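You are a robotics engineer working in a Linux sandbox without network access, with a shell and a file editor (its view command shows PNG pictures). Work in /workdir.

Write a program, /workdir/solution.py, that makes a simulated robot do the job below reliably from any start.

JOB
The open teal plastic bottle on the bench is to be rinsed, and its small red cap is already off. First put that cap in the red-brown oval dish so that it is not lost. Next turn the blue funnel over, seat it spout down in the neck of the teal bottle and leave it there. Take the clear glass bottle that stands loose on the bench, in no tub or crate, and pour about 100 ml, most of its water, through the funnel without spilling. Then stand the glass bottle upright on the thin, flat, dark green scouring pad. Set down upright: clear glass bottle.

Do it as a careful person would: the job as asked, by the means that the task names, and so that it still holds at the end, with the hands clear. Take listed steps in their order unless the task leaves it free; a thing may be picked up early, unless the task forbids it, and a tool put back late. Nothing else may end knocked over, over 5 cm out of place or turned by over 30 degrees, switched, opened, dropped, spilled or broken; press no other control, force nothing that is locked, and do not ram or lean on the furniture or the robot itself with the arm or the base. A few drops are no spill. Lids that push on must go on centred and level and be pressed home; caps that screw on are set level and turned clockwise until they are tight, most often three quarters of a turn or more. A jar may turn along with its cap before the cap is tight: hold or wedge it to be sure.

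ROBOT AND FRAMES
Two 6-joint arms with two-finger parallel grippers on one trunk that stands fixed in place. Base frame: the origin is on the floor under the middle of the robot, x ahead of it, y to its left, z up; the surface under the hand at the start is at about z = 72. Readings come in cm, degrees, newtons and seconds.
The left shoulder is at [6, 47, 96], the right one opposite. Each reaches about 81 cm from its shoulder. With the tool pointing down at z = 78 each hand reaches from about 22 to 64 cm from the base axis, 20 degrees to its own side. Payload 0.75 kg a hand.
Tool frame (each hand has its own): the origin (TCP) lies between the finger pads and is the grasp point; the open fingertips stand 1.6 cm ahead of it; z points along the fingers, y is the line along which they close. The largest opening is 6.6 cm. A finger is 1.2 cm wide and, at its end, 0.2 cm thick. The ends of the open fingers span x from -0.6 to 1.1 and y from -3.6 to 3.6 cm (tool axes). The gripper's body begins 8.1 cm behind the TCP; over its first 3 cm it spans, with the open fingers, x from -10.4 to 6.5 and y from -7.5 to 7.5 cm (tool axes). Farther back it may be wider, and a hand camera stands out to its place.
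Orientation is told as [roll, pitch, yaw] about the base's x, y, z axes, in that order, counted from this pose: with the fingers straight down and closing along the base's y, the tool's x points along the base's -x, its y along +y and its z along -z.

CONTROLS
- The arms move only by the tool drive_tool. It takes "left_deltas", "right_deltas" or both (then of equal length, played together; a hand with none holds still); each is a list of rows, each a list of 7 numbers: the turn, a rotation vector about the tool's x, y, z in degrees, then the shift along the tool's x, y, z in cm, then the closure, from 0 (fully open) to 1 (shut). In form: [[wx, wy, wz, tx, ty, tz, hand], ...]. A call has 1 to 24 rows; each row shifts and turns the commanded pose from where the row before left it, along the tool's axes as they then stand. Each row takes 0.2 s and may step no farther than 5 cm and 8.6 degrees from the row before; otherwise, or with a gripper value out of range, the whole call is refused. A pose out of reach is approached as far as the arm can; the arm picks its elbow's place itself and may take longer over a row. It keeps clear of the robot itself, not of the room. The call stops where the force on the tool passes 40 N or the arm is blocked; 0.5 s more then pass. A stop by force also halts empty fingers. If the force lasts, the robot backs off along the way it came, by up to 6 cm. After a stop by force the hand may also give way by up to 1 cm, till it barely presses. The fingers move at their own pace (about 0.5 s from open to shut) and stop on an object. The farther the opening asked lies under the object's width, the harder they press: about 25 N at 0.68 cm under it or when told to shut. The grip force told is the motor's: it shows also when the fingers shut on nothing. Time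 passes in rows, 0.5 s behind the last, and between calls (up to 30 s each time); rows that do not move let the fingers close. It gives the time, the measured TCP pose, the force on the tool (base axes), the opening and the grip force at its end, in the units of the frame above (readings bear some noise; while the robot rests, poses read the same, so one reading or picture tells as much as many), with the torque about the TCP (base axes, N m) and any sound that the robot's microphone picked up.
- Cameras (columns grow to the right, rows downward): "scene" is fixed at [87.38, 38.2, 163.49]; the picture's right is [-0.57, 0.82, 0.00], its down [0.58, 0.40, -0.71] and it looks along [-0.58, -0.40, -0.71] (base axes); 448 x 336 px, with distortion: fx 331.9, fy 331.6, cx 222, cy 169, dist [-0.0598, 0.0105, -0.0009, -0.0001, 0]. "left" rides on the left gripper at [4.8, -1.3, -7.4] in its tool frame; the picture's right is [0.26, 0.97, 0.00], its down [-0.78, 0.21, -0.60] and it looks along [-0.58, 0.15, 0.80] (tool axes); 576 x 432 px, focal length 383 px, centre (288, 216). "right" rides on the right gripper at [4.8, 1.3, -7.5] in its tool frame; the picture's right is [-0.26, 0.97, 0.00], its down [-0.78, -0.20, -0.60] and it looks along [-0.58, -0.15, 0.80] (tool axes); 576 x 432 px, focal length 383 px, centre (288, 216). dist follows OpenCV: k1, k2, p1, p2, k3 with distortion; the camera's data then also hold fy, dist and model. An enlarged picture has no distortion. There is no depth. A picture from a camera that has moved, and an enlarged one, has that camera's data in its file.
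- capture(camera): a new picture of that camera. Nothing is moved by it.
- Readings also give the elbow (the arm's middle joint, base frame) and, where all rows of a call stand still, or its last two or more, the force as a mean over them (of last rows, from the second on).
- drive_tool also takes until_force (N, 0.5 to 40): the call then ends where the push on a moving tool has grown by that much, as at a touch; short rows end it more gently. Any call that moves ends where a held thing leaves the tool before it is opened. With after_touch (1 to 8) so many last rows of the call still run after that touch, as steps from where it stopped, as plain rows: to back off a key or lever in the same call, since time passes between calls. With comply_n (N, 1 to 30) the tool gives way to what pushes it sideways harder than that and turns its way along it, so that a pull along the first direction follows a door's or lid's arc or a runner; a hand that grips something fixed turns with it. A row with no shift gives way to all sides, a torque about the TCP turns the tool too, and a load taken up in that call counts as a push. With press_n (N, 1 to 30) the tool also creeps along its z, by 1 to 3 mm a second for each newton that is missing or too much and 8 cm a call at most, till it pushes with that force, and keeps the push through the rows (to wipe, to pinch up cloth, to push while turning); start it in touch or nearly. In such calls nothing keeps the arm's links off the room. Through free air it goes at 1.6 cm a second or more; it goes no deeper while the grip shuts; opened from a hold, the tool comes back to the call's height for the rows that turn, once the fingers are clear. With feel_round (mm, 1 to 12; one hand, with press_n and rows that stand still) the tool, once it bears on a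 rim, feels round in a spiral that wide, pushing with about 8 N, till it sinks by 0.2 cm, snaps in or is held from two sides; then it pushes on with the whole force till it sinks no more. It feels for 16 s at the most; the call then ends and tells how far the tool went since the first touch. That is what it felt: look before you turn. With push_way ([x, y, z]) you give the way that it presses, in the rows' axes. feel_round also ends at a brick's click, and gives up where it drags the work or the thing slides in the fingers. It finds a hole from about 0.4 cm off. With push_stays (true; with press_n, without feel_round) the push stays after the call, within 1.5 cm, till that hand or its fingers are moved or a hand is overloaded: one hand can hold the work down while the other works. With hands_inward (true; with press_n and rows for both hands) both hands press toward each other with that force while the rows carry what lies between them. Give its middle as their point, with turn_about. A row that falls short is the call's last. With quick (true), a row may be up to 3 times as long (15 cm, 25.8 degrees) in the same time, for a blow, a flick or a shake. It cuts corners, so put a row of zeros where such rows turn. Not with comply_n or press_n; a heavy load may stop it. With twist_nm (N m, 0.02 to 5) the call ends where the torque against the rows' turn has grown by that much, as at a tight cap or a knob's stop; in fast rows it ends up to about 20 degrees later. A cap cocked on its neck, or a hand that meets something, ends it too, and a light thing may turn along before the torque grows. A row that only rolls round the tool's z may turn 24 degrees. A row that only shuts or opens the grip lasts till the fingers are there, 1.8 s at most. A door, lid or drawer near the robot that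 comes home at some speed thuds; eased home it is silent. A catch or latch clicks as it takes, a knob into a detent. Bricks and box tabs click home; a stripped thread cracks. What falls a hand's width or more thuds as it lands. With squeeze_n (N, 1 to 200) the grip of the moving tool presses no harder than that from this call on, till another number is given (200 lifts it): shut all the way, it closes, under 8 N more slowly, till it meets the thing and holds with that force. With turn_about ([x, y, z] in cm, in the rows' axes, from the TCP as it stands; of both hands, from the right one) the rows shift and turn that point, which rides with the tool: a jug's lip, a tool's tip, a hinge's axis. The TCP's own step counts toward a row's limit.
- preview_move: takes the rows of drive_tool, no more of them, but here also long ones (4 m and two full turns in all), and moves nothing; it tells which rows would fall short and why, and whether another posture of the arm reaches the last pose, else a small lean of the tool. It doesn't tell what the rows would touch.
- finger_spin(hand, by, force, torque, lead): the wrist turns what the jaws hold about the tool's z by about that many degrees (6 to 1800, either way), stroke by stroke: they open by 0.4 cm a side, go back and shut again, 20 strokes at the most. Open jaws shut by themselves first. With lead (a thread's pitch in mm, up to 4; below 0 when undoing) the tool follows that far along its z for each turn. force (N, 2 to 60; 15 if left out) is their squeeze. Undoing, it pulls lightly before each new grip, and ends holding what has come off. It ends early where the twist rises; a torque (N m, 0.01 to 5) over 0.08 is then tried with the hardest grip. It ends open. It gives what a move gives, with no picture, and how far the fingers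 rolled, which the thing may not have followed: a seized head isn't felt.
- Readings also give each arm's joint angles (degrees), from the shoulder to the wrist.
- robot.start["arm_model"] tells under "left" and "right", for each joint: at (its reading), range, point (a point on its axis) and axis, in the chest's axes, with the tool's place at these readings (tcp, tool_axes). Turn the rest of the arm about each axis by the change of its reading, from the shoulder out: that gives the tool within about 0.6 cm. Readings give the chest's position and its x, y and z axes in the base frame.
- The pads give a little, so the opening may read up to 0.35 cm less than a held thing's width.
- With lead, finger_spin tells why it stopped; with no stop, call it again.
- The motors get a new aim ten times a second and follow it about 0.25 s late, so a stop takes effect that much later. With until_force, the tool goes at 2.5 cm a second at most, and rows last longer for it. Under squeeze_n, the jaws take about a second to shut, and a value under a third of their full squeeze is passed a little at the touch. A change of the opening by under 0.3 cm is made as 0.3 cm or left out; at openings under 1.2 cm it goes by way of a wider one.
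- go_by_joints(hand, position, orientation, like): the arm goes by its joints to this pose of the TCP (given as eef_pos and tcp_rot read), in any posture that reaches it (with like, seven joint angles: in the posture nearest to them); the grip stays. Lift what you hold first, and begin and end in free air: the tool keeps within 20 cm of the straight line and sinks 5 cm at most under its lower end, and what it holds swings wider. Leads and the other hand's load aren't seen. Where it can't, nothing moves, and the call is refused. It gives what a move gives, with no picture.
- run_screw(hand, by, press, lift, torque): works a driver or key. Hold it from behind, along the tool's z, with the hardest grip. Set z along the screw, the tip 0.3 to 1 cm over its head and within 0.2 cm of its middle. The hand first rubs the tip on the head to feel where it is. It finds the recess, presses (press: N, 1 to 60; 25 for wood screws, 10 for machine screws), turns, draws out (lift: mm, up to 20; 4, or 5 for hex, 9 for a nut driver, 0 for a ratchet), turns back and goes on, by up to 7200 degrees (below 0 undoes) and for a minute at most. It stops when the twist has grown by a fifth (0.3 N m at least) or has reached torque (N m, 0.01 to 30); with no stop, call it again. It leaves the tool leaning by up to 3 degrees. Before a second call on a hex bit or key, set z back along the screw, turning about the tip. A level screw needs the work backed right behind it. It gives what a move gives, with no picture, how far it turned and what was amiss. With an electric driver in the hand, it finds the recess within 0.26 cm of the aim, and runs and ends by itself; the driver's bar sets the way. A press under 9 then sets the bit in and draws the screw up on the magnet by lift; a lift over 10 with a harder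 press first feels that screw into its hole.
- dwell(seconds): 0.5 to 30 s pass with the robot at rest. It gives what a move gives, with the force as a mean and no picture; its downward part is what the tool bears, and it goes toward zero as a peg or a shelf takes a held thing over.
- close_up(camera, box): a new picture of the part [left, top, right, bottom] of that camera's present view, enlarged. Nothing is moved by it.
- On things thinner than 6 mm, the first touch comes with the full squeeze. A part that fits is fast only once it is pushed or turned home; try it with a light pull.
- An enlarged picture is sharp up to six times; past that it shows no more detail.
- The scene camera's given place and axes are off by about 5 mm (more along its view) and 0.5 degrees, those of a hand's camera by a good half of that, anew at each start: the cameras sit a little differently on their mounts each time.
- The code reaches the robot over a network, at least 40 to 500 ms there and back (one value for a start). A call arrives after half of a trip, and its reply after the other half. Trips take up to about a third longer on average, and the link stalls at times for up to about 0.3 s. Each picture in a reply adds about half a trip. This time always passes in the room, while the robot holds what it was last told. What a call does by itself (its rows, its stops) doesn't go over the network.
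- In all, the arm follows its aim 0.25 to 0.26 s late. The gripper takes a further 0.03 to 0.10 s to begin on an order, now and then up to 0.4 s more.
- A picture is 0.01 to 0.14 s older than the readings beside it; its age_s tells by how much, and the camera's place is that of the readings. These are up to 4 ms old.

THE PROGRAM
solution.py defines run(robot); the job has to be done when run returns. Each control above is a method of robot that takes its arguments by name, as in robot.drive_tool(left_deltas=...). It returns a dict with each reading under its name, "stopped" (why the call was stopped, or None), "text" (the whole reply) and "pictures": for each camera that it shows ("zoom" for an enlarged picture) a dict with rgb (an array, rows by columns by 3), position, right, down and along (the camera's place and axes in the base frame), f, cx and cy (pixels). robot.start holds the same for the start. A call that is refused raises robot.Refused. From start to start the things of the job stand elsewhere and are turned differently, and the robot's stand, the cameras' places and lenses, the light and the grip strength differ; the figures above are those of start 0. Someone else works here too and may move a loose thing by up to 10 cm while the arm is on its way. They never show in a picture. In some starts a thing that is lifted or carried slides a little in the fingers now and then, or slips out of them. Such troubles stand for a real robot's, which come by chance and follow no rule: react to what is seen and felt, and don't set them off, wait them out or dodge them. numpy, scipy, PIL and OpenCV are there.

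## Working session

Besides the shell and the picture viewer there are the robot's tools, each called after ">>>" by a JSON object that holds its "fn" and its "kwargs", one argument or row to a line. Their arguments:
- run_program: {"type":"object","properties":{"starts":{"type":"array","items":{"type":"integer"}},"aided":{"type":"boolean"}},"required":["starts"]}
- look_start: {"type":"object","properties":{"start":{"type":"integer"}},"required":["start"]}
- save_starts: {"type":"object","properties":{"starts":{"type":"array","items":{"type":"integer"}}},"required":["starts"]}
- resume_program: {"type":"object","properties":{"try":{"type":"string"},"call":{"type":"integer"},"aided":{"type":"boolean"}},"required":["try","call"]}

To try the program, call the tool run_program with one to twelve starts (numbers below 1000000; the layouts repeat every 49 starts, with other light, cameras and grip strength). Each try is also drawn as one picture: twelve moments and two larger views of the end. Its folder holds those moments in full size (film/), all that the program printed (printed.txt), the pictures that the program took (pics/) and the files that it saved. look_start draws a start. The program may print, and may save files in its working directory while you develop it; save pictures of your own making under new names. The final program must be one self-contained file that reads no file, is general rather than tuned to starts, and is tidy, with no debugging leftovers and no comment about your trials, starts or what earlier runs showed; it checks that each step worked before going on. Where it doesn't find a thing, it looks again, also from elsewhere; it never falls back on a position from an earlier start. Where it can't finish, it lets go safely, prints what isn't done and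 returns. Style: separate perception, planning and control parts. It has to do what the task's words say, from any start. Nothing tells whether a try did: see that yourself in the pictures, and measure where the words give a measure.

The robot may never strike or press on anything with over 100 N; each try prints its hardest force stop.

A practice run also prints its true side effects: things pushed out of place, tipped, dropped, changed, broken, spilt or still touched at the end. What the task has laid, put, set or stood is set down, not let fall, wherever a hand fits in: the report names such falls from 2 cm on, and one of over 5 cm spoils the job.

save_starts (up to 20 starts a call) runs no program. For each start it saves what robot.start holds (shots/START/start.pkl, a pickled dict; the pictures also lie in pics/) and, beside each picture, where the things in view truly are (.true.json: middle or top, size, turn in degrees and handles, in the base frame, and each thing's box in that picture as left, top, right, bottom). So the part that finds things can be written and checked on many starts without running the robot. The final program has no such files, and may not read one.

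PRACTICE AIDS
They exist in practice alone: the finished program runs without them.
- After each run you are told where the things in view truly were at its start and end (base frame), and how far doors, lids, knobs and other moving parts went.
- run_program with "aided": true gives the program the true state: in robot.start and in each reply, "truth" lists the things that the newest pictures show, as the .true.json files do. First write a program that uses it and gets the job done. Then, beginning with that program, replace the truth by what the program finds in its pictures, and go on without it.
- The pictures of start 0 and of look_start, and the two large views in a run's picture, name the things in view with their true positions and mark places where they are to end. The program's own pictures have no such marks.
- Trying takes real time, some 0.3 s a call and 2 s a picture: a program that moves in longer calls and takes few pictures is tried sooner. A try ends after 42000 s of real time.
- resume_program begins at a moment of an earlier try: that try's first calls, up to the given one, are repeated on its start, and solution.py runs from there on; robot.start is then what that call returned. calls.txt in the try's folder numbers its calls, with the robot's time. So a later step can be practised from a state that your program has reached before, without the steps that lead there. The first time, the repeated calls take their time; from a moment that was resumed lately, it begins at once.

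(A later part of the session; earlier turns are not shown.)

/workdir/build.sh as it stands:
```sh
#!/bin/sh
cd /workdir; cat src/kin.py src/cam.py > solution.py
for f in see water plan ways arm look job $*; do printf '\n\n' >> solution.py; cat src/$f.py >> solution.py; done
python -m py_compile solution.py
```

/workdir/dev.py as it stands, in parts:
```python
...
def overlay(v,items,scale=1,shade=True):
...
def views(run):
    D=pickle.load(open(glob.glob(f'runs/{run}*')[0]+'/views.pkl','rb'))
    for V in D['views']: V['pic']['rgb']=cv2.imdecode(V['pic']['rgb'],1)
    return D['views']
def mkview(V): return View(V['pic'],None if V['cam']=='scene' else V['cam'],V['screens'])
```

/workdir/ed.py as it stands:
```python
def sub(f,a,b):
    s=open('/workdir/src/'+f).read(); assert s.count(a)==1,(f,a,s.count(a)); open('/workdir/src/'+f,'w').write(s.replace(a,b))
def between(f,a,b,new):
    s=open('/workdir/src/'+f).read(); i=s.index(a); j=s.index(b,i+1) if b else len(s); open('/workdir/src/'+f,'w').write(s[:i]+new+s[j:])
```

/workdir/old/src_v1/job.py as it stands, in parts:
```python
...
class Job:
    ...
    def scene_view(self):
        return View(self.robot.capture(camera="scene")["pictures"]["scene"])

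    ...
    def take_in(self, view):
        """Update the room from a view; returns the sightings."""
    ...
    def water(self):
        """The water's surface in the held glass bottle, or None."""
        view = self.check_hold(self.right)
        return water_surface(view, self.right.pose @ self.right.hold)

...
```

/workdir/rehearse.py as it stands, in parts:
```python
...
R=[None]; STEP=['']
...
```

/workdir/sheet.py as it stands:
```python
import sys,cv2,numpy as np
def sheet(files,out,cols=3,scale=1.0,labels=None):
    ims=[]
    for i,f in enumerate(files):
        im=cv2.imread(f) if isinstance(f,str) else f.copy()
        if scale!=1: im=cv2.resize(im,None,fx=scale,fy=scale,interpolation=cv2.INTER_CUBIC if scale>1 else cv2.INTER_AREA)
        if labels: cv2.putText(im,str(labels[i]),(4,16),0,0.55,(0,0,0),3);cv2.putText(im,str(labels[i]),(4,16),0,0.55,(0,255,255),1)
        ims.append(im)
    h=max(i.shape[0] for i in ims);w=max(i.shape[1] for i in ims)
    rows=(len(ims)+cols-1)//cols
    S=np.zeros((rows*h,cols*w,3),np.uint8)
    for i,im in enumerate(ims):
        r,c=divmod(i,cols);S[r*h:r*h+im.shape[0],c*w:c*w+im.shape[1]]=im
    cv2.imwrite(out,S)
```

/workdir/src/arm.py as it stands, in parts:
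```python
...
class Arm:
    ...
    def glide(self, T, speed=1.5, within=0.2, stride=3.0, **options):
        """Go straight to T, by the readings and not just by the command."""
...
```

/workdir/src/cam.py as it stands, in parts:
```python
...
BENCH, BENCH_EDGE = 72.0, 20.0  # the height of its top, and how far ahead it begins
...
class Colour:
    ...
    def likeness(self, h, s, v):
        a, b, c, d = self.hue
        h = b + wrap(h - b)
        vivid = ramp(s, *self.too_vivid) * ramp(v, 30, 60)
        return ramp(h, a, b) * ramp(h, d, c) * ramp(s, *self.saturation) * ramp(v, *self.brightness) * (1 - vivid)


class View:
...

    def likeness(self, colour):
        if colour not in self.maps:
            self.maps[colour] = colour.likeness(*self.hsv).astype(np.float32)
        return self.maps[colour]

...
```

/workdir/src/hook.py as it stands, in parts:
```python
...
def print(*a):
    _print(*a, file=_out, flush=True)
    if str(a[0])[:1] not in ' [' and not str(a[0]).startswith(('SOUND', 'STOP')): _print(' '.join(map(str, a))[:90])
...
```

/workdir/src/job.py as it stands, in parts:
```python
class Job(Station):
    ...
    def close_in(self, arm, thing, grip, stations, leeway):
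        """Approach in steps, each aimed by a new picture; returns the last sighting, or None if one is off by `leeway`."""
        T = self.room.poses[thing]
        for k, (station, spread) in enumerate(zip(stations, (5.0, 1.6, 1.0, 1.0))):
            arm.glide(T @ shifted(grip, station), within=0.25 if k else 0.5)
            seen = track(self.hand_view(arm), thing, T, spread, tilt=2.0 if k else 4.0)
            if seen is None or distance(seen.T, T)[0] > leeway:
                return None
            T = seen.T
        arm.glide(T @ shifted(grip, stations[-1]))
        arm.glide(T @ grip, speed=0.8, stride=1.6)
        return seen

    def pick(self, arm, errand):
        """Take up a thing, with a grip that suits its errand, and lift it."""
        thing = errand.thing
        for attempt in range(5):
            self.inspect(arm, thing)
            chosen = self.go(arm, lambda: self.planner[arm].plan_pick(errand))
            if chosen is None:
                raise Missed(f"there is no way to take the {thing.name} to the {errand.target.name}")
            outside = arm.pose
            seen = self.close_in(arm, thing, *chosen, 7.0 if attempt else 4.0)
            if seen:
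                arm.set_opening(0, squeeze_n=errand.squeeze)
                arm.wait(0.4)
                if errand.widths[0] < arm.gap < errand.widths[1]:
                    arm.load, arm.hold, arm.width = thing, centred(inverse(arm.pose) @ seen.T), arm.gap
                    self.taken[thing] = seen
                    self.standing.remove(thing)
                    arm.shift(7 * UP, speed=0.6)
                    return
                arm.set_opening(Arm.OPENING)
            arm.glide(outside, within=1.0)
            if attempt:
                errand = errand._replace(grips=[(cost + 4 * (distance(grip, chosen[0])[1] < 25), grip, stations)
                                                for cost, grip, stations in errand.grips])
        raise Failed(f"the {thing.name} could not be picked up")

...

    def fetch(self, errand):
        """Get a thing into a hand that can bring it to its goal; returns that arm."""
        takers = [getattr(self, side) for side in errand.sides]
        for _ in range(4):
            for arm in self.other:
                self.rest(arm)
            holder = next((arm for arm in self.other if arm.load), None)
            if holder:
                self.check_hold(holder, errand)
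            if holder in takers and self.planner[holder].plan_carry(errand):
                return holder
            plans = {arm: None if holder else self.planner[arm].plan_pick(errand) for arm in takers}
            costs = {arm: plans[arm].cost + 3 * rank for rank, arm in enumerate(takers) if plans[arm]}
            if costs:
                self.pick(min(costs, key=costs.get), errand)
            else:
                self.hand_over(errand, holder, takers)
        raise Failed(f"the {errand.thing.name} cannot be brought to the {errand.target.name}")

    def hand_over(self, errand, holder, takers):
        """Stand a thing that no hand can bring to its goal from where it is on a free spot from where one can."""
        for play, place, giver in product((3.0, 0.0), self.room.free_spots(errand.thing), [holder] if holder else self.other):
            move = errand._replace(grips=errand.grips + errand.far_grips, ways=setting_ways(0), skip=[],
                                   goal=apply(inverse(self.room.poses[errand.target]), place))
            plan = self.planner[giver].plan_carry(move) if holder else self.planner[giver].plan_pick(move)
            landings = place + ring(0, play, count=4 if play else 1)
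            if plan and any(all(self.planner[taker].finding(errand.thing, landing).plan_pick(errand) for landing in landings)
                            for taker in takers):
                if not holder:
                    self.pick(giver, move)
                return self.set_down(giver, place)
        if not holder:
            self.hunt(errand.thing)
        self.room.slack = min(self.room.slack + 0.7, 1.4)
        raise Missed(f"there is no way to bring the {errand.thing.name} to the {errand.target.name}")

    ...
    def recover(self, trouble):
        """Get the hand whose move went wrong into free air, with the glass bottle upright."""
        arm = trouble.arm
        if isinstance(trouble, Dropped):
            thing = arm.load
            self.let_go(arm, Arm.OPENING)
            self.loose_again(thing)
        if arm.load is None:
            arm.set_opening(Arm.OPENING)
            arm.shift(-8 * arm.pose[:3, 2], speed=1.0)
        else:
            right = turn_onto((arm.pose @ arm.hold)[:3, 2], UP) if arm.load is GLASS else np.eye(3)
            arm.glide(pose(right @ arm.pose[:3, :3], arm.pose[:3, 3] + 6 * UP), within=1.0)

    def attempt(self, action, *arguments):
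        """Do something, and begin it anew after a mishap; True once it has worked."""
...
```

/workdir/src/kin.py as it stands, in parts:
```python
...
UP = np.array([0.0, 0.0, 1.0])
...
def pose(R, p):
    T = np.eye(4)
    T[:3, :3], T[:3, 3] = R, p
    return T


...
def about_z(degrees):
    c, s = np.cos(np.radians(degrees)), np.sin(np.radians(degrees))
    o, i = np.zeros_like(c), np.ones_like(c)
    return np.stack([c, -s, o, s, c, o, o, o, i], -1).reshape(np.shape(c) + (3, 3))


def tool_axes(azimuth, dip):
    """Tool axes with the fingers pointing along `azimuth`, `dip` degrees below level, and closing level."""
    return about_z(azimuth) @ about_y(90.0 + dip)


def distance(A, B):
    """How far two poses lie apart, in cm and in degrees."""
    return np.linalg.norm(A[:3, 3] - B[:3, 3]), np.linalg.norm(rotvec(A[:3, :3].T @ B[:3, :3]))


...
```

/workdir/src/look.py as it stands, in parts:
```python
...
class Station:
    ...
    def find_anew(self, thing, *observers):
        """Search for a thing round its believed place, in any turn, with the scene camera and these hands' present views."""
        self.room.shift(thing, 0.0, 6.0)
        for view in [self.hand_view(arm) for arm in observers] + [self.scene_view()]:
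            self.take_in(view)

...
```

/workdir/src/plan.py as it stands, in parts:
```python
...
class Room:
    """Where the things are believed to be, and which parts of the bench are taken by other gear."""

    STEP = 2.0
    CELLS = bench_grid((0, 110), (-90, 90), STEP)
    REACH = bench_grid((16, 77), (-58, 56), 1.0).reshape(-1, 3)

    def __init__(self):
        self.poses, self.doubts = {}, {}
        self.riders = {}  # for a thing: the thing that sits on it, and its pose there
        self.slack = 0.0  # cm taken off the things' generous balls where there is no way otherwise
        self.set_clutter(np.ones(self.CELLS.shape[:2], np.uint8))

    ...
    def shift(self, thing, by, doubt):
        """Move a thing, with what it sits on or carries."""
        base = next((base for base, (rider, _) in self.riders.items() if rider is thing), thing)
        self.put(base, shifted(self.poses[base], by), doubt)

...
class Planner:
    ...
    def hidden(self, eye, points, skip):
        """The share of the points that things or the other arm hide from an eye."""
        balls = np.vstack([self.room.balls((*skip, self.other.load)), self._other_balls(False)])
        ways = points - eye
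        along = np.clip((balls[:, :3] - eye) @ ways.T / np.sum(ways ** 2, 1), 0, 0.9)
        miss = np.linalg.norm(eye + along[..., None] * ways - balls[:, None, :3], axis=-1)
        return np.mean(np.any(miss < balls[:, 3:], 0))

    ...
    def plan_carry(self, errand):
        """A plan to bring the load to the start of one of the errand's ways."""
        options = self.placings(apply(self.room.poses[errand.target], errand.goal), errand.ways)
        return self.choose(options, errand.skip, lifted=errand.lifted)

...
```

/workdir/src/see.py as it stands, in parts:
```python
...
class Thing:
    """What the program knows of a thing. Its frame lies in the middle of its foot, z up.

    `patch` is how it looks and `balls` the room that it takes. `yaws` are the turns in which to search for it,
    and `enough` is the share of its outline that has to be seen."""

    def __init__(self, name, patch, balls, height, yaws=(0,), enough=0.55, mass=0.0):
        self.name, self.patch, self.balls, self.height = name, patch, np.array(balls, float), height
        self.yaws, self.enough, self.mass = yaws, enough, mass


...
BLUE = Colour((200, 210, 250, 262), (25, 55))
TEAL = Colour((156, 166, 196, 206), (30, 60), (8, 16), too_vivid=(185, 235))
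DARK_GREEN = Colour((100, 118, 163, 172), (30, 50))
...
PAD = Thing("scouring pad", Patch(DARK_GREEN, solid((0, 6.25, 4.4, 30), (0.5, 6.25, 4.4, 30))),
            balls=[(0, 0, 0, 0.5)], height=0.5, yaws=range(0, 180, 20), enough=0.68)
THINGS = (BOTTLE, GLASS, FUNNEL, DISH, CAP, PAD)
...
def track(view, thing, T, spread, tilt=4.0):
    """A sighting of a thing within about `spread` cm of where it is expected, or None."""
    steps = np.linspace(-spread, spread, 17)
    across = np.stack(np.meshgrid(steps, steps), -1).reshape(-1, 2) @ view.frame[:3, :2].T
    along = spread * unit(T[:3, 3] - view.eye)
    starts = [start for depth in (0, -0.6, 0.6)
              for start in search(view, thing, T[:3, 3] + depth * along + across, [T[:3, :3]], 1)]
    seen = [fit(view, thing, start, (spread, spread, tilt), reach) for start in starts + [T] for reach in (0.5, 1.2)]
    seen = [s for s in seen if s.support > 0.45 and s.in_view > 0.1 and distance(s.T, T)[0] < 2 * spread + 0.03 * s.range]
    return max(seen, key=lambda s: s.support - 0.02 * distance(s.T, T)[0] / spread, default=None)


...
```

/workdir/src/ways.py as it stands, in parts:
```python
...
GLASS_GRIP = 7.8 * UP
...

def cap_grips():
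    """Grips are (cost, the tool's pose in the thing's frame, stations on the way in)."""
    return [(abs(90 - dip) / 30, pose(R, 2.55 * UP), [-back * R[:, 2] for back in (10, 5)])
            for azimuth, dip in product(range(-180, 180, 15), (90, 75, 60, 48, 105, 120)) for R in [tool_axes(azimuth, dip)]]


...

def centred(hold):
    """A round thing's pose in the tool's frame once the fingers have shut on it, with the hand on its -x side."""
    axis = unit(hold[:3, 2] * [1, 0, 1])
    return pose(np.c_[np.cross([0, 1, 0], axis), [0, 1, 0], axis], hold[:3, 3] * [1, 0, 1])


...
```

```bash
cd /workdir && cat > t_padocc.py <<'E'
from dev import *
import copy as _c
def without(v,*colours,own=DARK_GREEN):
    w=_c.copy(v); m=np.zeros(v.open.shape,np.uint8)
    for c in colours: m|=np.uint8(v.likeness(c)>np.maximum(v.likeness(own),0.5))
    m=cv2.dilate(cv2.morphologyEx(m,cv2.MORPH_OPEN,np.ones((5,5),np.uint8)),np.ones((7,7),np.uint8))
    w.open=v.open*(1-m); return w
ims=[];labs=[]
for run in sorted(glob.glob('runs/04[678]_*')):
    name=run[5:]
    try: Vs=views(name)
    except Exception as e: continue
    for i,V in enumerate(Vs):
        for f,n,T,sup,E in V['seen']:
            if f=='track' and n=='scouring pad':
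                v=mkview(V); b=track(without(v,TEAL,BLUE),PAD,E,4.5,tilt=6.0)
                d=None if T is None or b is None else distance(T,b.T)[0]
                if d is None and (T is None)!=(b is None) or d is not None and d>1.0:
                    print(name,i,V['cam'],None if T is None else (T[:3,3],round(sup,2)),'->',b and (b.T[:3,3],round(b.support,2),round(b.in_view,2)),flush=True)
                    if V['cam']!='scene' and b: ims.append(overlay(b.view,[(PAD,b.T)])); labs.append(f'{name[-3:]} {i}')
sheet(ims[:16],'tmp/a.png',4,0.7,labs[:16])
E
time python t_padocc.py
```

```text
046_start312 58 scene (array([58.28, -7.87, 74.92]), np.float64(0.54)) -> (array([57.55, -8.02, 73.72]), np.float64(0.59), np.float64(0.88))
046_start312 61 scene (array([53.56, -7.54, 73.14]), np.float64(0.46)) -> None
046_start312 63 scene (array([52.98, -7.63, 72.1 ]), np.float64(0.52)) -> None
047_start306 67 scene (array([ 61.07, -18.88,  72.44]), np.float64(0.52)) -> (array([ 61.97, -18.29,  73.59]), np.float64(0.56), np.float64(0.95))
047_start316 63 scene (array([59.65, -9.86, 67.73]), np.float64(0.71)) -> (array([ 61.16, -12.  ,  71.04]), np.float64(0.94), np.float64(0.68))
047_start316 66 scene None -> (array([ 61.98, -12.54,  71.66]), np.float64(0.49), np.float64(0.71))
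047_start316 68 scene (array([59.02, -9.95, 67.34]), np.float64(0.46)) -> (array([ 62.4 , -13.61,  73.49]), np.float64(0.61), np.float64(0.67))
047_start322 66 scene (array([ 66.42, -19.83,  70.74]), np.float64(0.72)) -> (array([ 66.04, -18.8 ,  71.75]), np.float64(0.92), np.float64(0.79))
047_start322 69 scene (array([ 66.44, -19.97,  70.72]), np.float64(0.62)) -> (array([ 66.07, -18.84,  71.83]), np.float64(0.67), np.float64(0.78))
047_start322 70 left (array([ 67.19, -19.36,  72.96]), np.float64(0.46)) -> None
047_start322 71 scene (array([ 66.64, -20.78,  69.83]), np.float64(0.56)) -> (array([ 66.22, -19.28,  71.27]), np.float64(0.56), np.float64(0.81))
047_start324 64 scene None -> (array([ 56.33, -16.59,  77.26]), np.float64(0.5), np.float64(0.73))
048_start323 128 scene None -> (array([57.36,  3.56, 76.99]), np.float64(0.9), np.float64(0.93))
048_start331 57 left (array([ 64.96, -20.9 ,  68.98]), np.float64(0.77)) -> (array([ 62.02, -17.98,  71.31]), np.float64(0.99), np.float64(0.68))
048_start331 58 scene (array([ 60.96, -19.17,  71.06]), np.float64(0.68)) -> (array([ 61.07, -19.96,  70.01]), np.float64(0.88), np.float64(0.7))
048_start331 62 left (array([ 64.83, -20.83,  69.06]), np.float64(0.78)) -> (array([ 62.09, -18.04,  71.24]), np.float64(1.01), np.float64(0.69))
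048_start331 63 scene (array([ 61.15, -19.91,  70.04]), np.float64(0.62)) -> (array([ 60.64, -17.18,  73.66]), np.float64(0.87), np.float64(0.69))
048_start331 67 left (array([ 64.89, -20.9 ,  69.03]), np.float64(0.77)) -> (array([ 62.07, -18.03,  71.26]), np.float64(0.99), np.float64(0.69))
048_start331 68 scene (array([ 61.09, -19.76,  70.19]), np.float64(0.68)) -> (array([ 60.64, -17.15,  73.69]), np.float64(0.87), np.float64(0.69))
048_start331 72 left (array([ 64.64, -20.6 ,  69.33]), np.float64(0.77)) -> (array([ 62.08, -17.98,  71.32]), np.float64(1.0), np.float64(0.69))
048_start331 73 scene (array([ 61.19, -20.18,  69.68]), np.float64(0.62)) -> (array([ 60.89, -18.46,  71.95]), np.float64(0.83), np.float64(0.69))
048_start331 77 left (array([ 64.36, -20.24,  69.55]), np.float64(0.78)) -> (array([ 63.15, -19.02,  70.49]), np.float64(1.01), np.float64(0.72))
048_start331 80 left (array([ 65.28, -21.01,  68.91]), np.float64(0.62)) -> (array([ 63.87, -19.55,  69.99]), np.float64(0.77), np.float64(0.72))
048_start331 81 scene None -> (array([ 61.36, -21.77,  67.42]), np.float64(0.55), np.float64(0.71))
048_start331 82 left (array([ 65.33, -21.05,  68.92]), np.float64(0.55)) -> (array([ 63.72, -19.42,  70.14]), np.float64(0.69), np.float64(0.72))
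048_start332 84 scene (array([ 61.79, -14.55,  67.05]), np.float64(0.6)) -> (array([ 66.51, -12.97,  72.59]), np.float64(0.64), np.float64(0.89))
048_start333 63 scene (array([ 59.46, -18.3 ,  78.2 ]), np.float64(0.64)) -> (array([ 58.21, -18.57,  75.89]), np.float64(0.51), np.float64(1.0))
048_start333 65 scene (array([ 59.58, -18.22,  78.43]), np.float64(0.73)) -> (array([ 58.07, -18.61,  75.45]), np.float64(0.59), np.float64(1.0))
real	0m36.254s
user	0m34.141s
sys	0m0.961s
```

```bash
cd /workdir && ls old && cat > tmp/e12.py <<'E'
from ed import *
sub('cam.py','''    def likeness(self, colour):
        if colour not in self.maps:''','''    def without(self, colours):
        """This view with its patches of these colours marked as hidden."""
        view = copy(self)
        for colour in colours:
            patches = cv2.morphologyEx(np.uint8(self.likeness(colour) > 0.85), cv2.MORPH_OPEN, np.ones((5, 5), np.uint8))
            view.open = view.open * (1 - cv2.dilate(patches, np.ones((7, 7), np.uint8)))
        return view

    def likeness(self, colour):
        if colour not in self.maps:''')
sub('see.py','''    and `enough` is the share of its outline that has to be seen."""

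    def __init__(self, name, patch, balls, height, yaws=(0,), enough=0.55, mass=0.0):
        self.name, self.patch, self.balls, self.height = name, patch, np.array(balls, float), height
        self.yaws, self.enough, self.mass = yaws, enough, mass
''','''    `enough` is the share of its outline that has to be seen, and `hiders` are the colours of what may stand in front of it."""

    def __init__(self, name, patch, balls, height, yaws=(0,), enough=0.55, mass=0.0, hiders=()):
        self.name, self.patch, self.balls, self.height = name, patch, np.array(balls, float), height
        self.yaws, self.enough, self.mass, self.hiders = yaws, enough, mass, hiders
''')
sub('see.py','yaws=range(0, 180, 20), enough=0.68)','yaws=range(0, 180, 20), enough=0.68, hiders=(TEAL, BLUE))')
sub('see.py','''    steps = np.linspace(-spread, spread, 17)
''','''    view, steps = view.without(thing.hiders), np.linspace(-spread, spread, 17)
''')
between('ways.py','def cap_grips','def centred','''def approaches(backs, direction):
    """Stations on the way in to a grip, with their cost: the farther out they begin, the safer if the thing has been moved."""
    return [(2.5 * first, -np.outer(backs[first:], direction)) for first in (0, 1)]


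def cap_grips():
    """Grips are (cost, the tool's pose in the thing's frame, stations on the way in)."""
    return [(abs(90 - dip) / 30, pose(R, 2.55 * UP), -np.outer((10, 5), R[:, 2]))
            for azimuth, dip in product(range(-180, 180, 15), (90, 75, 60, 48, 105, 120)) for R in [tool_axes(azimuth, dip)]]


def funnel_grips(dips, height):
    """Grips on the spout. From a nearly level one a roll of the wrist turns the funnel over; a steeper one reaches farther."""
    return [(dip / 10 + cost, pose(R, height * UP), stations)
            for azimuth, dip in product(range(-180, 180, 10), dips) for R in [tool_axes(azimuth, dip)]
            for cost, stations in approaches((16.5, 12, 8, 4.5, 2), R[:, 2])]


def glass_grips():
    """Grips just above the label, from which the hand's camera sees the water."""
    return [(abs(dip - 20) / 5 + cost, pose(tool_axes(azimuth, dip), GLASS_GRIP + 0.7 * ahead), stations)
            for azimuth, dip in product(range(-180, 180, 10), (20, 25)) for ahead in [about_z(azimuth)[:, 0]]
            for cost, stations in approaches((17.5, 13, 8.5, 4.5), ahead)]


''')
sub('job.py','zip(stations, (5.0, 1.6, 1.0, 1.0))','zip(stations, (5.0, 1.6, 1.2, 1.0, 1.0))')
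sub('job.py','''            arm.glide(outside, within=1.0)
''','''            arm.glide(outside, within=1.0)
            self.find_anew(thing)
''')
sub('job.py','''    def fetch(self, errand):''','''    def can_carry(self, arm, errand):
        """Whether there is a way for the load to its goal, if need be with less room round the things."""
        usual = self.room.slack
        for slack in np.linspace(usual, Room.MOST_SLACK, 3):
            self.room.slack = slack
            if self.planner[arm].plan_carry(errand):
                return True
        self.room.slack = usual
        return False

    def fetch(self, errand):''')
sub('job.py','if holder in takers and self.planner[holder].plan_carry(errand):','if holder in takers and self.can_carry(holder, errand):')
sub('job.py','self.room.slack = min(self.room.slack + 0.7, 1.4)','self.room.slack = min(self.room.slack + 0.7, Room.MOST_SLACK)')
sub('plan.py','''    STEP = 2.0
''','''    STEP, MOST_SLACK = 2.0, 1.4
''')
sub('job.py','''        """Get the hand whose move went wrong into free air, with the glass bottle upright."""''','''        """Get the hand whose move went wrong into free air, with the glass bottle upright, and see where things stand now."""''')
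sub('job.py','''            arm.shift(-8 * arm.pose[:3, 2], speed=1.0)
        else:''','''            arm.shift(10 * UP if arm.pose[2, 3] < BENCH + 18 else -8 * arm.pose[:3, 2], speed=1.0)
        else:''')
sub('job.py','''arm.pose[:3, 3] + 6 * UP), within=1.0)
''','''arm.pose[:3, 3] + 6 * UP), within=1.0)
        self.take_in(self.scene_view())
''')
E
PYTHONPATH=. python tmp/e12.py && head -20 src/kin.py && time ./reh.sh q
```

```text
src_v1
src_v2
v10
v11
v4
v5
v6
v7
v8
v9
"""Put the cap in the dish, seat the funnel in the teal bottle, pour 100 ml through it and stand the glass bottle on the pad.

Perception fits outlines of the things to the pictures, and reads the water line in the glass bottle.
Planning keeps a model of the bench and chooses grips, postures and paths in it.
Control drives the arms, aims their cameras, and runs and checks the steps.

Lengths are in cm and angles in degrees. A pose is a 4 x 4 matrix in the base frame unless another frame is named.
"""

from collections import namedtuple
from contextlib import suppress
from copy import copy
from itertools import product

import cv2
import numpy as np
from scipy.ndimage import gaussian_filter1d, map_coordinates
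from scipy.optimize import brentq
from scipy.spatial.distance import cdist
from scipy.spatial.transform import Rotation
11 ok  354s llr  LIFT 12.3 r:tip (15)
13 ok  375s llr  LIFT 11.2 r:line_up/glass (18)
16 ok  357s llr  LIFT 11.3 r:tip (16)
bad 0
28 ok  391s llr  LIFT 11.6 r:line_up/glass (18)
29 ok  385s llr  things -0.4 r:back_away (17)
32 ok  369s llr  things 0.9 r:stand_glass (15)
40 ok  455s llrr  bench -1.0 l:set_down (22)
45 ok  390s llr  LIFT 11.6 r:tip (17)
bad 0
real	7m3.846s
user	13m26.129s
sys	0m6.758s
```

```bash
cd /workdir && mkdir -p old/v12 && cp src/{kin,cam,see,water,plan,ways,arm,look,job,hook}.py old/v12/ && ./build.sh hook && (OMP_NUM_THREADS=1 nohup nice python rehearse.py all q move seed=21 > tmp/rm.txt 2>&1 &)
```

```text
(no output)
```

>>> {"fn": "run_program", "kwargs": {
  "starts": [323,331,332,402,383,335]
}}

```text
start 323: the program ran to its end; ended at 608 s after 315 calls; force stops 9, the hardest at 40 N; side effects: none; picture: runs/049_start323/film.png
truly, at the start (base frame, cm): lid middle [32.0, 15.0, 73.4], turned -90.0 degrees; soap dish middle [24.3, 38.8, 73.5], turned -81.0 degrees; funnel middle [57.6, 22.7, 78.2], turned 26.0 degrees; thick bleach bottle middle [50.0, -5.8, 85.1], turned -113.0 degrees; dirty bottle middle [44.2, -26.5, 83.4], turned 173.0 degrees; scouring pad middle [61.1, -3.6, 72.3], its own corners [[57.5, 3.5, 72.3], [55.7, -8.8, 72.3], [64.4, -10.7, 72.5], [66.1, 1.7, 72.3]], 100% lying open; clean bottle middle [57.5, -51.6, 84.2], turned 9.0 degrees; clean bottle middle [59.6, -44.7, 84.2], turned 128.0 degrees
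truly, at the end (base frame, cm): 
The left arm stopped: stopped in row 21 (left hand): the arm was blocked; the commanded po
The left arm stopped: stopped in row 7 (left hand): the arm was blocked (forearm on someth
About 95 ml are poured.
The right arm stopped: stopped in row 6 (right hand): the force on the tool passed its lim
The right arm stopped: stopped in row 4 (right hand): the force on the tool passed its lim
The right arm stopped: stopped in row 7 (right hand): the force on the tool passed its lim
The right arm stopped: stopped in row 7 (right hand): the force on the tool passed its lim
The right arm stopped: stopped in row 1 (right hand): the force on the tool passed its lim
The job is done.

start 331: the program ran to its end; ended at 445 s after 226 calls; force stops 0; side effects: none; picture: runs/049_start331/film.png
truly, at the start (base frame, cm): 
truly, at the end (base frame, cm): 
About 99 ml are poured.
The job is done.

start 332: the program ran to its end; ended at 450 s after 268 calls; force stops 0; side effects: none; picture: runs/049_start332/film.png
truly, at the start (base frame, cm): 
truly, at the end (base frame, cm): 
truly, parts that move: marble slides from 0 (shut) to 53 (open) mm: -0 at the start, -0 to -0 on the way, -0 at the end
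About 100 ml are poured.
The job is done.

start 402: the program ran to its end; ended at 414 s after 265 calls; force stops 0; side effects: none; picture: runs/049_start402/film.png
truly, at the start (base frame, cm): 
truly, at the end (base frame, cm): 
About 99 ml are poured.
The job is done.

start 383: the program ran to its end; ended at 576 s after 301 calls; force stops 0; side effects: bleach bottle tipped; spilled 6 ml or g; bleach bottle was pushed out of place; something was spilt; picture: runs/049_start383/film.png
truly, at the start (base frame, cm): 
truly, at the end (base frame, cm): 
About 106 ml are poured.
The job is done.

start 335: the program ran to its end; ended at 450 s after 224 calls; force stops 0; side effects: none; picture: runs/049_start335/film.png
truly, at the start (base frame, cm): lid middle [27.0, 10.0, 73.4], turned -90.0 degrees; soap dish middle [24.4, 32.4, 73.5], turned -96.0 degrees; funnel middle [42.9, 24.2, 78.2], turned 99.0 degrees; thick bleach bottle middle [36.4, -14.7, 85.1], turned -143.0 degrees; dirty bottle middle [40.8, -34.4, 83.4], turned 110.0 degrees; scouring pad middle [56.1, -8.7, 72.3], its own corners [[52.5, -1.5, 72.3], [50.7, -13.9, 72.3], [59.4, -15.7, 72.5], [61.1, -3.3, 72.3]], 100% lying open
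truly, at the end (base frame, cm): 
About 98 ml are poured.
The job is done.
```

```bash
cd /workdir; cat tmp/rm.txt; cut -c1-230 runs/049_start383/trace.txt | grep -v "WATER\|in hand" | head -150
```

```text
 0 ok  399s lmlr  things 0.1 l:line_up/funnel; LIFT 11.3 r:tip ('moved', 'teal bottle', 52, [4.5, 8.2]) (16)
 2 ok  405s mllr   Trying again: the dish is not where it was. ('moved', 'oval dish', 11, [-3.6, -5.6]) (21)
 3 ok  386s mllr   Trying again: the dish is not where it was. ('moved', 'oval dish', 7, [-4.9, -5.8]) (23)
 4 ok  486s llrmr  LIFT 12.8 r:pick/glass Trying again: the glass bottle cannot be seen standing on the pad. ('moved', 'glass bottle', 201, [1.6, 6.7]) (31)
 7 ok  482s llrmr  LIFT 13.0 r:pick/glass Trying again: the glass bottle cannot be seen standing on the pad. ('moved', 'glass bottle', 199, [-3.0, 9.5]) (24)
10 ok  402s lmrr  things -0.4 r:stand_glass ('moved', 'teal bottle', 56, [5.4, 3.9]) (18)
11 ok  367s mllr  LIFT 12.3 r:tip ('moved', 'red cap', 9, [-2.0, -6.9]) (15)
12 ok  391s mllr   Trying again: the dish is not where it was. ('moved', 'oval dish', 13, [-3.1, -4.7]) (12)
13 ok  380s mllr  LIFT 11.2 r:line_up/glass Trying again: the dish is not where it was. ('moved', 'oval dish', 11, [5.6, 4.7]) (14)
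29 ok  382s lmlr  things -0.4 r:back_away ('moved', 'glass bottle', 32, [7.1, 5.4]) (15)
31 ok  370s lmlr  LIFT 12.0 r:tip ('moved', 'teal bottle', 36, [4.6, 5.3]) (13)
32 ok  473s llrmr  things 0.9 r:stand_glass; LIFT 13.5 r:pick/glass Trying again: the glass bottle cannot be seen standing on the pad. ('moved', 'glass bottle', 197, [0.5, 8.5]) (18)
34 ok  374s mllr   Trying again: the dish is not where it was. ('moved', 'oval dish', 22, [-6.8, 2.5]) (13)
36 ok  368s lmlr  things -0.2 r:back_away ('moved', 'scouring pad', 30, [-5.8, 4.8]) (17)
39 ok  403s mllr   Trying again: the dish is not where it was. ('moved', 'oval dish', 14, [4.4, -3.8]) (14)
43 ok  373s mllr  things 0.8 r:back_away ('moved', 'teal bottle', 15, [4.1, 1.6]) (14)
45 ok  391s mllr  LIFT 11.6 r:tip ('moved', 'scouring pad', 10, [-1.4, 6.0]) (16)
46 ok  481s llrmr  LIFT 12.9 r:pick/glass Trying again: the glass bottle cannot be seen standing on the pad. ('moved', 'glass bottle', 195, [1.0, 9.5]) (25)
bad 0
[0s c0] survey
  plan left 1.9 [ 43.  -5.  82.  -0. 108.  -2.] [46.  24.6 39.8 30.   3.8] 0.1s
  plan right 2.1 [ 47.   8.  66.   3. 110.  32.] [46.  28.5 39.7 31.4  3.7] 0.0s
  plan left 1.9 [ 12. -11.  89.  -0. 108.  -3.] [46.  45.7 39.8 32.2  3.8] 0.1s
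  plan right 2.0 [ 21.  -4.  81.   3. 107.  37.] [46.  46.  39.7 33.3  3.7] 0.1s
  v3 c2 left spot teal bottle: [ 51.73 -18.55  72.  ] ax [0.03 0.01 1.  ] sup 0.82 vis 0.70 
  v3 c2 left spot funnel: [59.46  4.11 70.68] ax [0.03 0.01 1.  ] sup 0.96 vis 1.00 
  v3 c2 left spot oval dish: [35.56 26.83 71.81] ax [0.05 0.03 1.  ] sup 0.86 vis 1.00 
  v3 c2 left spot scouring pad: [ 64.96 -19.14  71.31] ax [-0.    0.05  1.  ] sup 0.96 vis 0.84 
  v4 c4 right spot teal bottle: [ 53.86 -20.38  72.07] ax [-0.01  0.02  1.  ] sup 0.73 vis 1.00 
  v4 c4 right spot glass bottle: [ 37.2  -26.16  71.86] ax [0. 0. 1.] sup 0.46 vis 1.00 
  v4 c4 right spot funnel: [61.93  3.08 71.15] ax [-0.01  0.01  1.  ] sup 0.84 vis 0.64 
  v7 c9 scene spot teal bottle: [ 52.59 -18.27  71.83] ax [ 0.   -0.01  1.  ] sup 0.84 vis 1.00 
  v7 c9 scene spot glass bottle: [ 36.11 -24.42  71.98] ax [0. 0. 1.] sup 0.65 vis 0.97 
  v7 c9 scene spot funnel: [59.26  5.07 71.96] ax [-0. -0.  1.] sup 0.90 vis 1.00 
  v7 c9 scene spot oval dish: [35.56 27.94 71.78] ax [-0.  0.  1.] sup 0.88 vis 1.00 
  v7 c9 scene spot red cap: [36.3   0.34 72.01] ax [-0. -0.  1.] sup 0.97 vis 1.00 
[16s c9] cap_into_dish
[16s c9] inspect left oval dish
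  plan right 0.4 [  0. -11.  78.   0. 112.   0.] [28.  46.  44.5 37.3 28.3] 0.0s
  plan left 0.9 [ 26. -29. 145.   6.  50. -22.] [17.6 46.  19.2 10.   8.7] 0.3s
  v8 c12 left spot funnel: [60.37  4.46 71.4 ] ax [-0.01  0.04  1.  ] sup 0.95 vis 1.00 
  v8 c12 left spot oval dish: [36.21 27.14 72.34] ax [0.03 0.02 1.  ] sup 0.86 vis 1.00 
  v8 c12 left spot scouring pad: [ 66.95 -19.31  71.5 ] ax [0.01 0.03 1.  ] sup 0.92 vis 1.00 
  plan left 1.0 [  0. -22.  88.   0. 113.   0.] [43.8 46.  44.5 35.1  9.2] 0.0s
  plan left 6.7 [57. 49. 55. -0. 77. -3.] [11.4 39.8 11.  14.5 22.1] 2.3s
  plan right None 0.3s
[32s c13] pick left red cap
[32s c13] inspect left red cap
  plan left 0.9 [ 59.   8. 108.   0.  49.  -2.] [18.7 46.  18.7 10.7 22.6] 0.2s
  v9 c15 left spot teal bottle: [ 53.48 -17.58  71.41] ax [0.01 0.01 1.  ] sup 0.74 vis 0.78 
  v9 c15 left spot glass bottle: [ 36.98 -24.16  71.99] ax [ 0.02 -0.    1.  ] sup 0.75 vis 0.80 
  v9 c15 left spot red cap: [37.07  0.76 71.6 ] ax [0.01 0.01 1.  ] sup 0.99 vis 1.00 
  v9 c15 left spot scouring pad: [ 66.12 -17.35  71.3 ] ax [0.02 0.03 1.  ] sup 0.97 vis 0.74 
  plan left 6.2 [58. 34. 84. -4. 47. 15.] [16.6 44.  10.6 13.  23.2] 2.1s
[45s c16] close_in left red cap   
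  v10 c18 left track red cap: [36.93  0.91 72.6 ] ax [-0.    0.03  1.  ] sup 0.99 vis 0.92 
  v11 c21 left track red cap: [37.1   0.83 72.44] ax [-0.01  0.04  1.  ] sup 0.98 vis 1.00 
  plan left 4.1 [ 40.  12. 122. -21.  42.  80.] [25.7 46.   9.3 13.8 10.6] 0.2s
  plan left 4.1 [ 40.  12. 122. -21.  42.  80.] [25.7 46.   9.3 13.8 10.6] 0.2s
  v14 c39 left track oval dish: [36.74 27.54 72.08] ax [ 0.01 -0.    1.  ] sup 1.03 vis 0.20 
[87s c42] let_go left  
  v15 c49 left track oval dish: [36.34 27.3  72.32] ax [ 0.01 -0.02  1.  ] sup 0.96 vis 0.49 
  cap in dish None
  plan left 1.2 [ 46.  10. 119.  -6.  51.  80.] [ 9.5 46.  12.5 11.5 13.9] 0.3s
  v16 c51 left track oval dish: [36.23 27.31 72.57] ax [0.03 0.01 1.  ] sup 0.91 vis 0.97 
  cap in dish (array([0.05, 0.05, 0.5 ]), np.float64(0.96))
[100s c51] seat_funnel
  plan left 1.3 [  0. -11.  78.   0. 112.   0.] [43.1 46.  44.5 37.3  9.3] 0.0s
  plan left None 0.1s
  plan right None 0.0s
[106s c52] hand_over funnel  
  plan left 12.3 [ 36.  39. 125.  -4. -63.   1.] [ 4.  46.   6.5 12.1 12.4] 1.5s
  plan left None 0.2s
  plan right 11.4 [ 58.  44. 124.  19. -73.  -4.] [ 1.5 46.   4.3  2.7 34.6] 0.7s
  plan right 8.9 [ 56.  44. 125.   6. -73.  -1.] [ 2.2 46.   4.3  3.4 35.8] 0.7s
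  plan right 14.6 [ 57.  38. 134.   7. -72.  -1.] [ 1.3 46.   5.7  1.6 38.8] 0.4s
  plan right 19.5 [ 60.  38. 134.  20. -72.  -3.] [ 0.9 46.   5.7  1.  37.6] 0.4s
[106s c52] pick left funnel
[106s c52] inspect left funnel
  plan left 0.7 [39. 27. 73.  2. 66. -7.] [16.7 46.  22.3 29.2 16.5] 0.2s
  v17 c54 left spot funnel: [59.61  5.02 71.63] ax [0.02 0.01 1.  ] sup 0.93 vis 1.00 
  v17 c54 left spot scouring pad: [ 66.1  -18.84  71.48] ax [-0.02  0.05  1.  ] sup 0.94 vis 0.69 
  plan left 11.9 [ 36.  39. 124.  -5. -63.   1.] [ 4.  46.   6.5 12.4 12.3] 1.5s
[122s c55] close_in left funnel   
  v18 c57 left track funnel: [59.89  7.06 71.21] ax [0.   0.01 1.  ] sup 1.00 vis 0.31 
  v19 c60 left track funnel: [60.06  6.92 71.16] ax [-0.  0.  1.] sup 0.91 vis 0.36 
  v20 c63 left track funnel: [59.87  7.27 70.94] ax [-0.02 -0.02  1.  ] sup 0.89 vis 0.38 
  v21 c66 left track funnel: [60.    7.07 70.91] ax [-0.01 -0.03  1.  ] sup 0.76 vis 0.46 
  v22 c68 left track funnel: [60.7   6.29 71.21] ax [ 0.   -0.02  1.  ] sup 0.86 vis 0.50 
[150s c76] set_down left 
  plan left 9.1 [ 47.  31. 105. -21. -38.  15.] [ 9.7 46.   8.2 18.8 17.8] 0.1s
  SINK left 3.22 foot z 71.2 z/Fz 91.8/6 90.8/5 90.2/6 89.5/7 88.7/7 88.0/7 87.1/8 86.4/7 85.5/9 84.7/8 84.2/10 84.1/12 84.1/12 84.0/0
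[176s c93] let_go left    
  plan left 2.2 [  0. -11.  78.   0. 112.   0.] [43.1 46.  44.5 37.3  9.3] 0.0s
  plan left None 0.2s
  plan right 12.8 [ 62.  39. 129.  23. -69.  -5.] [ 2.4 46.   5.7  1.2 37.3] 0.4s
[192s c99] pick right funnel
[192s c99] inspect right funnel
  plan right 0.8 [ 49.  12.  94.   3.  59. -12.] [ 7.7 46.  22.7 19.  35. ] 0.2s
  v25 c101 right spot oval dish: [52.22 39.53 71.5 ] ax [0.11 0.19 0.98] sup 0.56 vis 0.72 
  v25 c101 right spot funnel: [43.67 -1.7  71.51] ax [0.   0.02 1.  ] sup 0.92 vis 1.00 
  plan right 15.4 [ 62.  38. 132.  23. -71.  -4.] [ 1.9 46.   5.7  0.7 37.9] 0.4s
[204s c102] close_in right funnel   
  v26 c104 right track funnel: [41.64 -0.82 71.78] ax [ 0.02 -0.01  1.  ] sup 0.93 vis 0.32 
  v27 c107 right track funnel: [41.67 -0.8  71.74] ax [ 0.02 -0.01  1.  ] sup 0.89 vis 0.39 
  v28 c110 right track funnel: [41.88 -0.86 71.79] ax [ 0.02 -0.01  1.  ] sup 0.93 vis 0.44 
  v29 c112 right track funnel: [41.84 -0.94 71.77] ax [ 0.03 -0.    1.  ] sup 1.00 vis 0.47 
  plan right 1.4 [  15.   21.  105.  -58.  -68. -136.] [ 9.5 46.  23.2 29.9 18.9] 0.1s
[230s c123] line_up right funnel 
  plan right 1.4 [  15.   21.  105.  -58.  -68. -136.] [ 9.5 46.  23.2 29.9 18.9] 0.1s
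  plan left 2.8 [53. 22. 53.  5. 65. -7.] [24.3 14.8 40.4 34.6 22.2] 0.1s
  v32 c129 left track funnel: [ 53.22 -17.98 116.62] ax [-0.   -0.01 -1.  ] sup 0.82 vis 1.00 
  v32 c129 left track teal bottle: [ 52.99 -18.44  71.54] ax [0.   0.03 1.  ] sup 1.00 vis 0.37 
  v33 c130 scene track funnel: [ 52.21 -18.94 116.53] ax [ 0.    0.02 -1.  ] sup 0.87 vis 1.00 
  v33 c130 scene track teal bottle: [ 52.07 -18.25  71.28] ax [-0. -0.  1.] sup 0.86 vis 0.78 
  OFFSET funnel -> teal bottle [-0.08  0.39 -8.21] expected [-0.04  0.06 -7.59]
  v34 c133 left track funnel: [ 53.21 -17.68 111.93] ax [-0.01 -0.   -1.  ] sup 0.86 vis 1.00 
  v34 c133 left track teal bottle: [ 53.   -18.46  71.58] ax [-0.    0.03  1.  ] sup 1.00 vis 0.36 
  v35 c134 scene track funnel: [ 52.36 -18.43 112.  ] ax [-0.    0.01 -1.  ] sup 0.90 vis 1.00 
  v35 c134 scene track teal bottle: [ 52.29 -18.23  71.47] ax [-0.   -0.01  1.  ] sup 0.87 vis 0.86 
  OFFSET funnel -> teal bottle [-0.05 -0.08 -3.52] expected [ 0.03 -0.03 -3.49]
  SINK left 0.12 foot z 108.7 z/Fz 102.0/6 101.2/7 100.3/6
  v36 c139 left track funnel: [ 53.31 -17.96 108.54] ax [-0.   -0.02 -1.  ] sup 0.84 vis 1.00 
  still there True (0.85, array([ 0.03, -0.15, -3.2 ]))
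  v37 c140 left track teal bottle: [ 52.77 -18.31  71.77] ax [0.   0.03 1.  ] sup 0.94 vis 0.36 
  still there True (1.5,)
[262s c140] let_go right        
  plan right 3.0 [  0. -11.  78.   0. 112.   0.] [28.  37.  44.5 37.3 28.3] 0.0s
  v38 c149 left track funnel: [ 53.67 -17.78 104.58] ax [-0.03 -0.09 -1.  ] sup 0.82 vis 1.00 
  v38 c149 left track teal bottle: [ 52.87 -18.31  71.56] ax [0.   0.02 1.  ] sup 0.92 vis 0.38 
  v39 c150 scene track funnel: [ 52.49 -18.14 104.95] ax [-0.02 -0.04 -1.  ] sup 0.81 vis 1.00 
  v39 c150 scene track teal bottle: [ 52.45 -18.22  71.59] ax [-0.   -0.01  1.  ] sup 0.86 vis 1.00 
  OFFSET funnel -> teal bottle [0.05 0.37 3.46] expected [ 0.   -0.    3.75]
[287s c150] pour
[287s c150] find_anew teal bottle
  v40 c151 scene spot teal bottle: [ 52.58 -18.28  71.85] ax [ 0.   -0.01  1.  ] sup 0.76 vis 1.00 
  v40 c151 scene spot glass bottle: [ 35.76 -24.54  71.92] ax [0. 0. 1.] sup 0.51 vis 1.00 
  v40 c151 scene spot oval dish: [35.92 27.54 72.01] ax [-0. -0.  1.] sup 0.84 vis 1.00 
  plan left 0.9 [  0. -11.  78.   0. 112.   0.] [43.1 46.  44.5 37.3  9.3] 0.0s
  plan right 5.3 [ -10.   55.   82.   47.  100. -148.] [13.9 46.   4.4 23.5  6.2] 2.4s
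[295s c152] pick right glass bottle
[295s c152] inspect right glass bottle
  plan right 0.9 [ 35. -31. 139.   3.  56. -11.] [11.7 46.  22.3 12.2 38.8] 0.2s
  v41 c154 right spot glass bottle: [ 36.94 -25.63  72.31] ax [-0.    0.02  1.  ] sup 0.76 vis 1.00 
  plan right 5.7 [ -20.   45.  107.   55.   86. -156.] [19.3 46.   4.4 17.  13.7] 2.2s
[309s c155] close_in right glass bottle   
  v42 c157 right track glass bottle: [ 35.73 -24.58  72.17] ax [0.03 0.   1.  ] sup 0.99 vis 1.00 
  v43 c160 right track glass bottle: [ 35.82 -24.55  72.16] ax [0.03 0.01 1.  ] sup 0.98 vis 1.00 
  v44 c163 right track glass bottle: [ 35.9  -24.52  72.22] ax [0.03 0.01 1.  ] sup 0.98 vis 1.00 
  v45 c166 right track glass bottle: [ 35.96 -24.48  72.23] ax [0.03 0.01 1.  ] sup 0.99 vis 0.81 
  plan right 3.7 [  24.   -9.  104.  124.  -27. -118.] [ 9.  46.  36.1 38.2 20.4] 0.2s
[336s c176] line_up right glass bottle 
  plan right 3.7 [  24.   -9.  104.  124.  -27. -118.] [ 9.  46.  36.1 38.2 20.4] 0.1s
  plan left 2.8 [57. 12. 76.  5. 37. -6.] [16.9 18.8 40.3 33.6 22.5] 0.1s
  v48 c181 left track glass bottle: [ 52.46 -34.35 105.11] ax [ 0.09 -0.    1.  ] sup 0.88 vis 1.00 
  v48 c181 left track funnel: [ 53.73 -17.3  104.48] ax [-0.03 -0.07 -1.  ] sup 0.95 vis 0.78 
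  v49 c182 scene track glass bottle: [ 50.98 -35.38 105.76] ax [0.15 0.03 0.99] sup 0.77 vis 1.00 
  v49 c182 scene track funnel: [ 52.49 -18.13 104.96] ax [-0.02 -0.04 -1.  ] sup 0.75 vis 1.00 
  OFFSET glass bottle -> funnel [ 0.86 17.07 -5.63] expected [-0.39 16.25 -5.46]
  v57 c205 left track funnel: [ 53.9  -17.38 104.42] ax [-0.03 -0.07 -1.  ] sup 0.95 vis 0.84 
  still there True (1.6,)
  PROBE peak true tilt 94.1 left 124.3 wanted 24.3 misread 0.5 bias 0.02
  v60 c217 left track funnel: [ 53.81 -17.33 104.46] ax [-0.03 -0.07 -1.  ] sup 0.95 vis 0.84 
  still there True (1.6,)
  PROBE peak true tilt 94.4 left 40.1 wanted 24.3 misread 0.5 bias 0.02
  v63 c230 left track funnel: [ 53.75 -17.26 104.51] ax [-0.03 -0.07 -1.  ] sup 0.96 vis 0.84 
  still there True (1.6,)
  PROBE peak true tilt 94.2 left 30.2 wanted 24.3 misread 0.5 bias 0.02
  v66 c243 left track funnel: [ 53.71 -17.18 104.54] ax [-0.03 -0.06 -1.  ] sup 0.96 vis 0.84 
```

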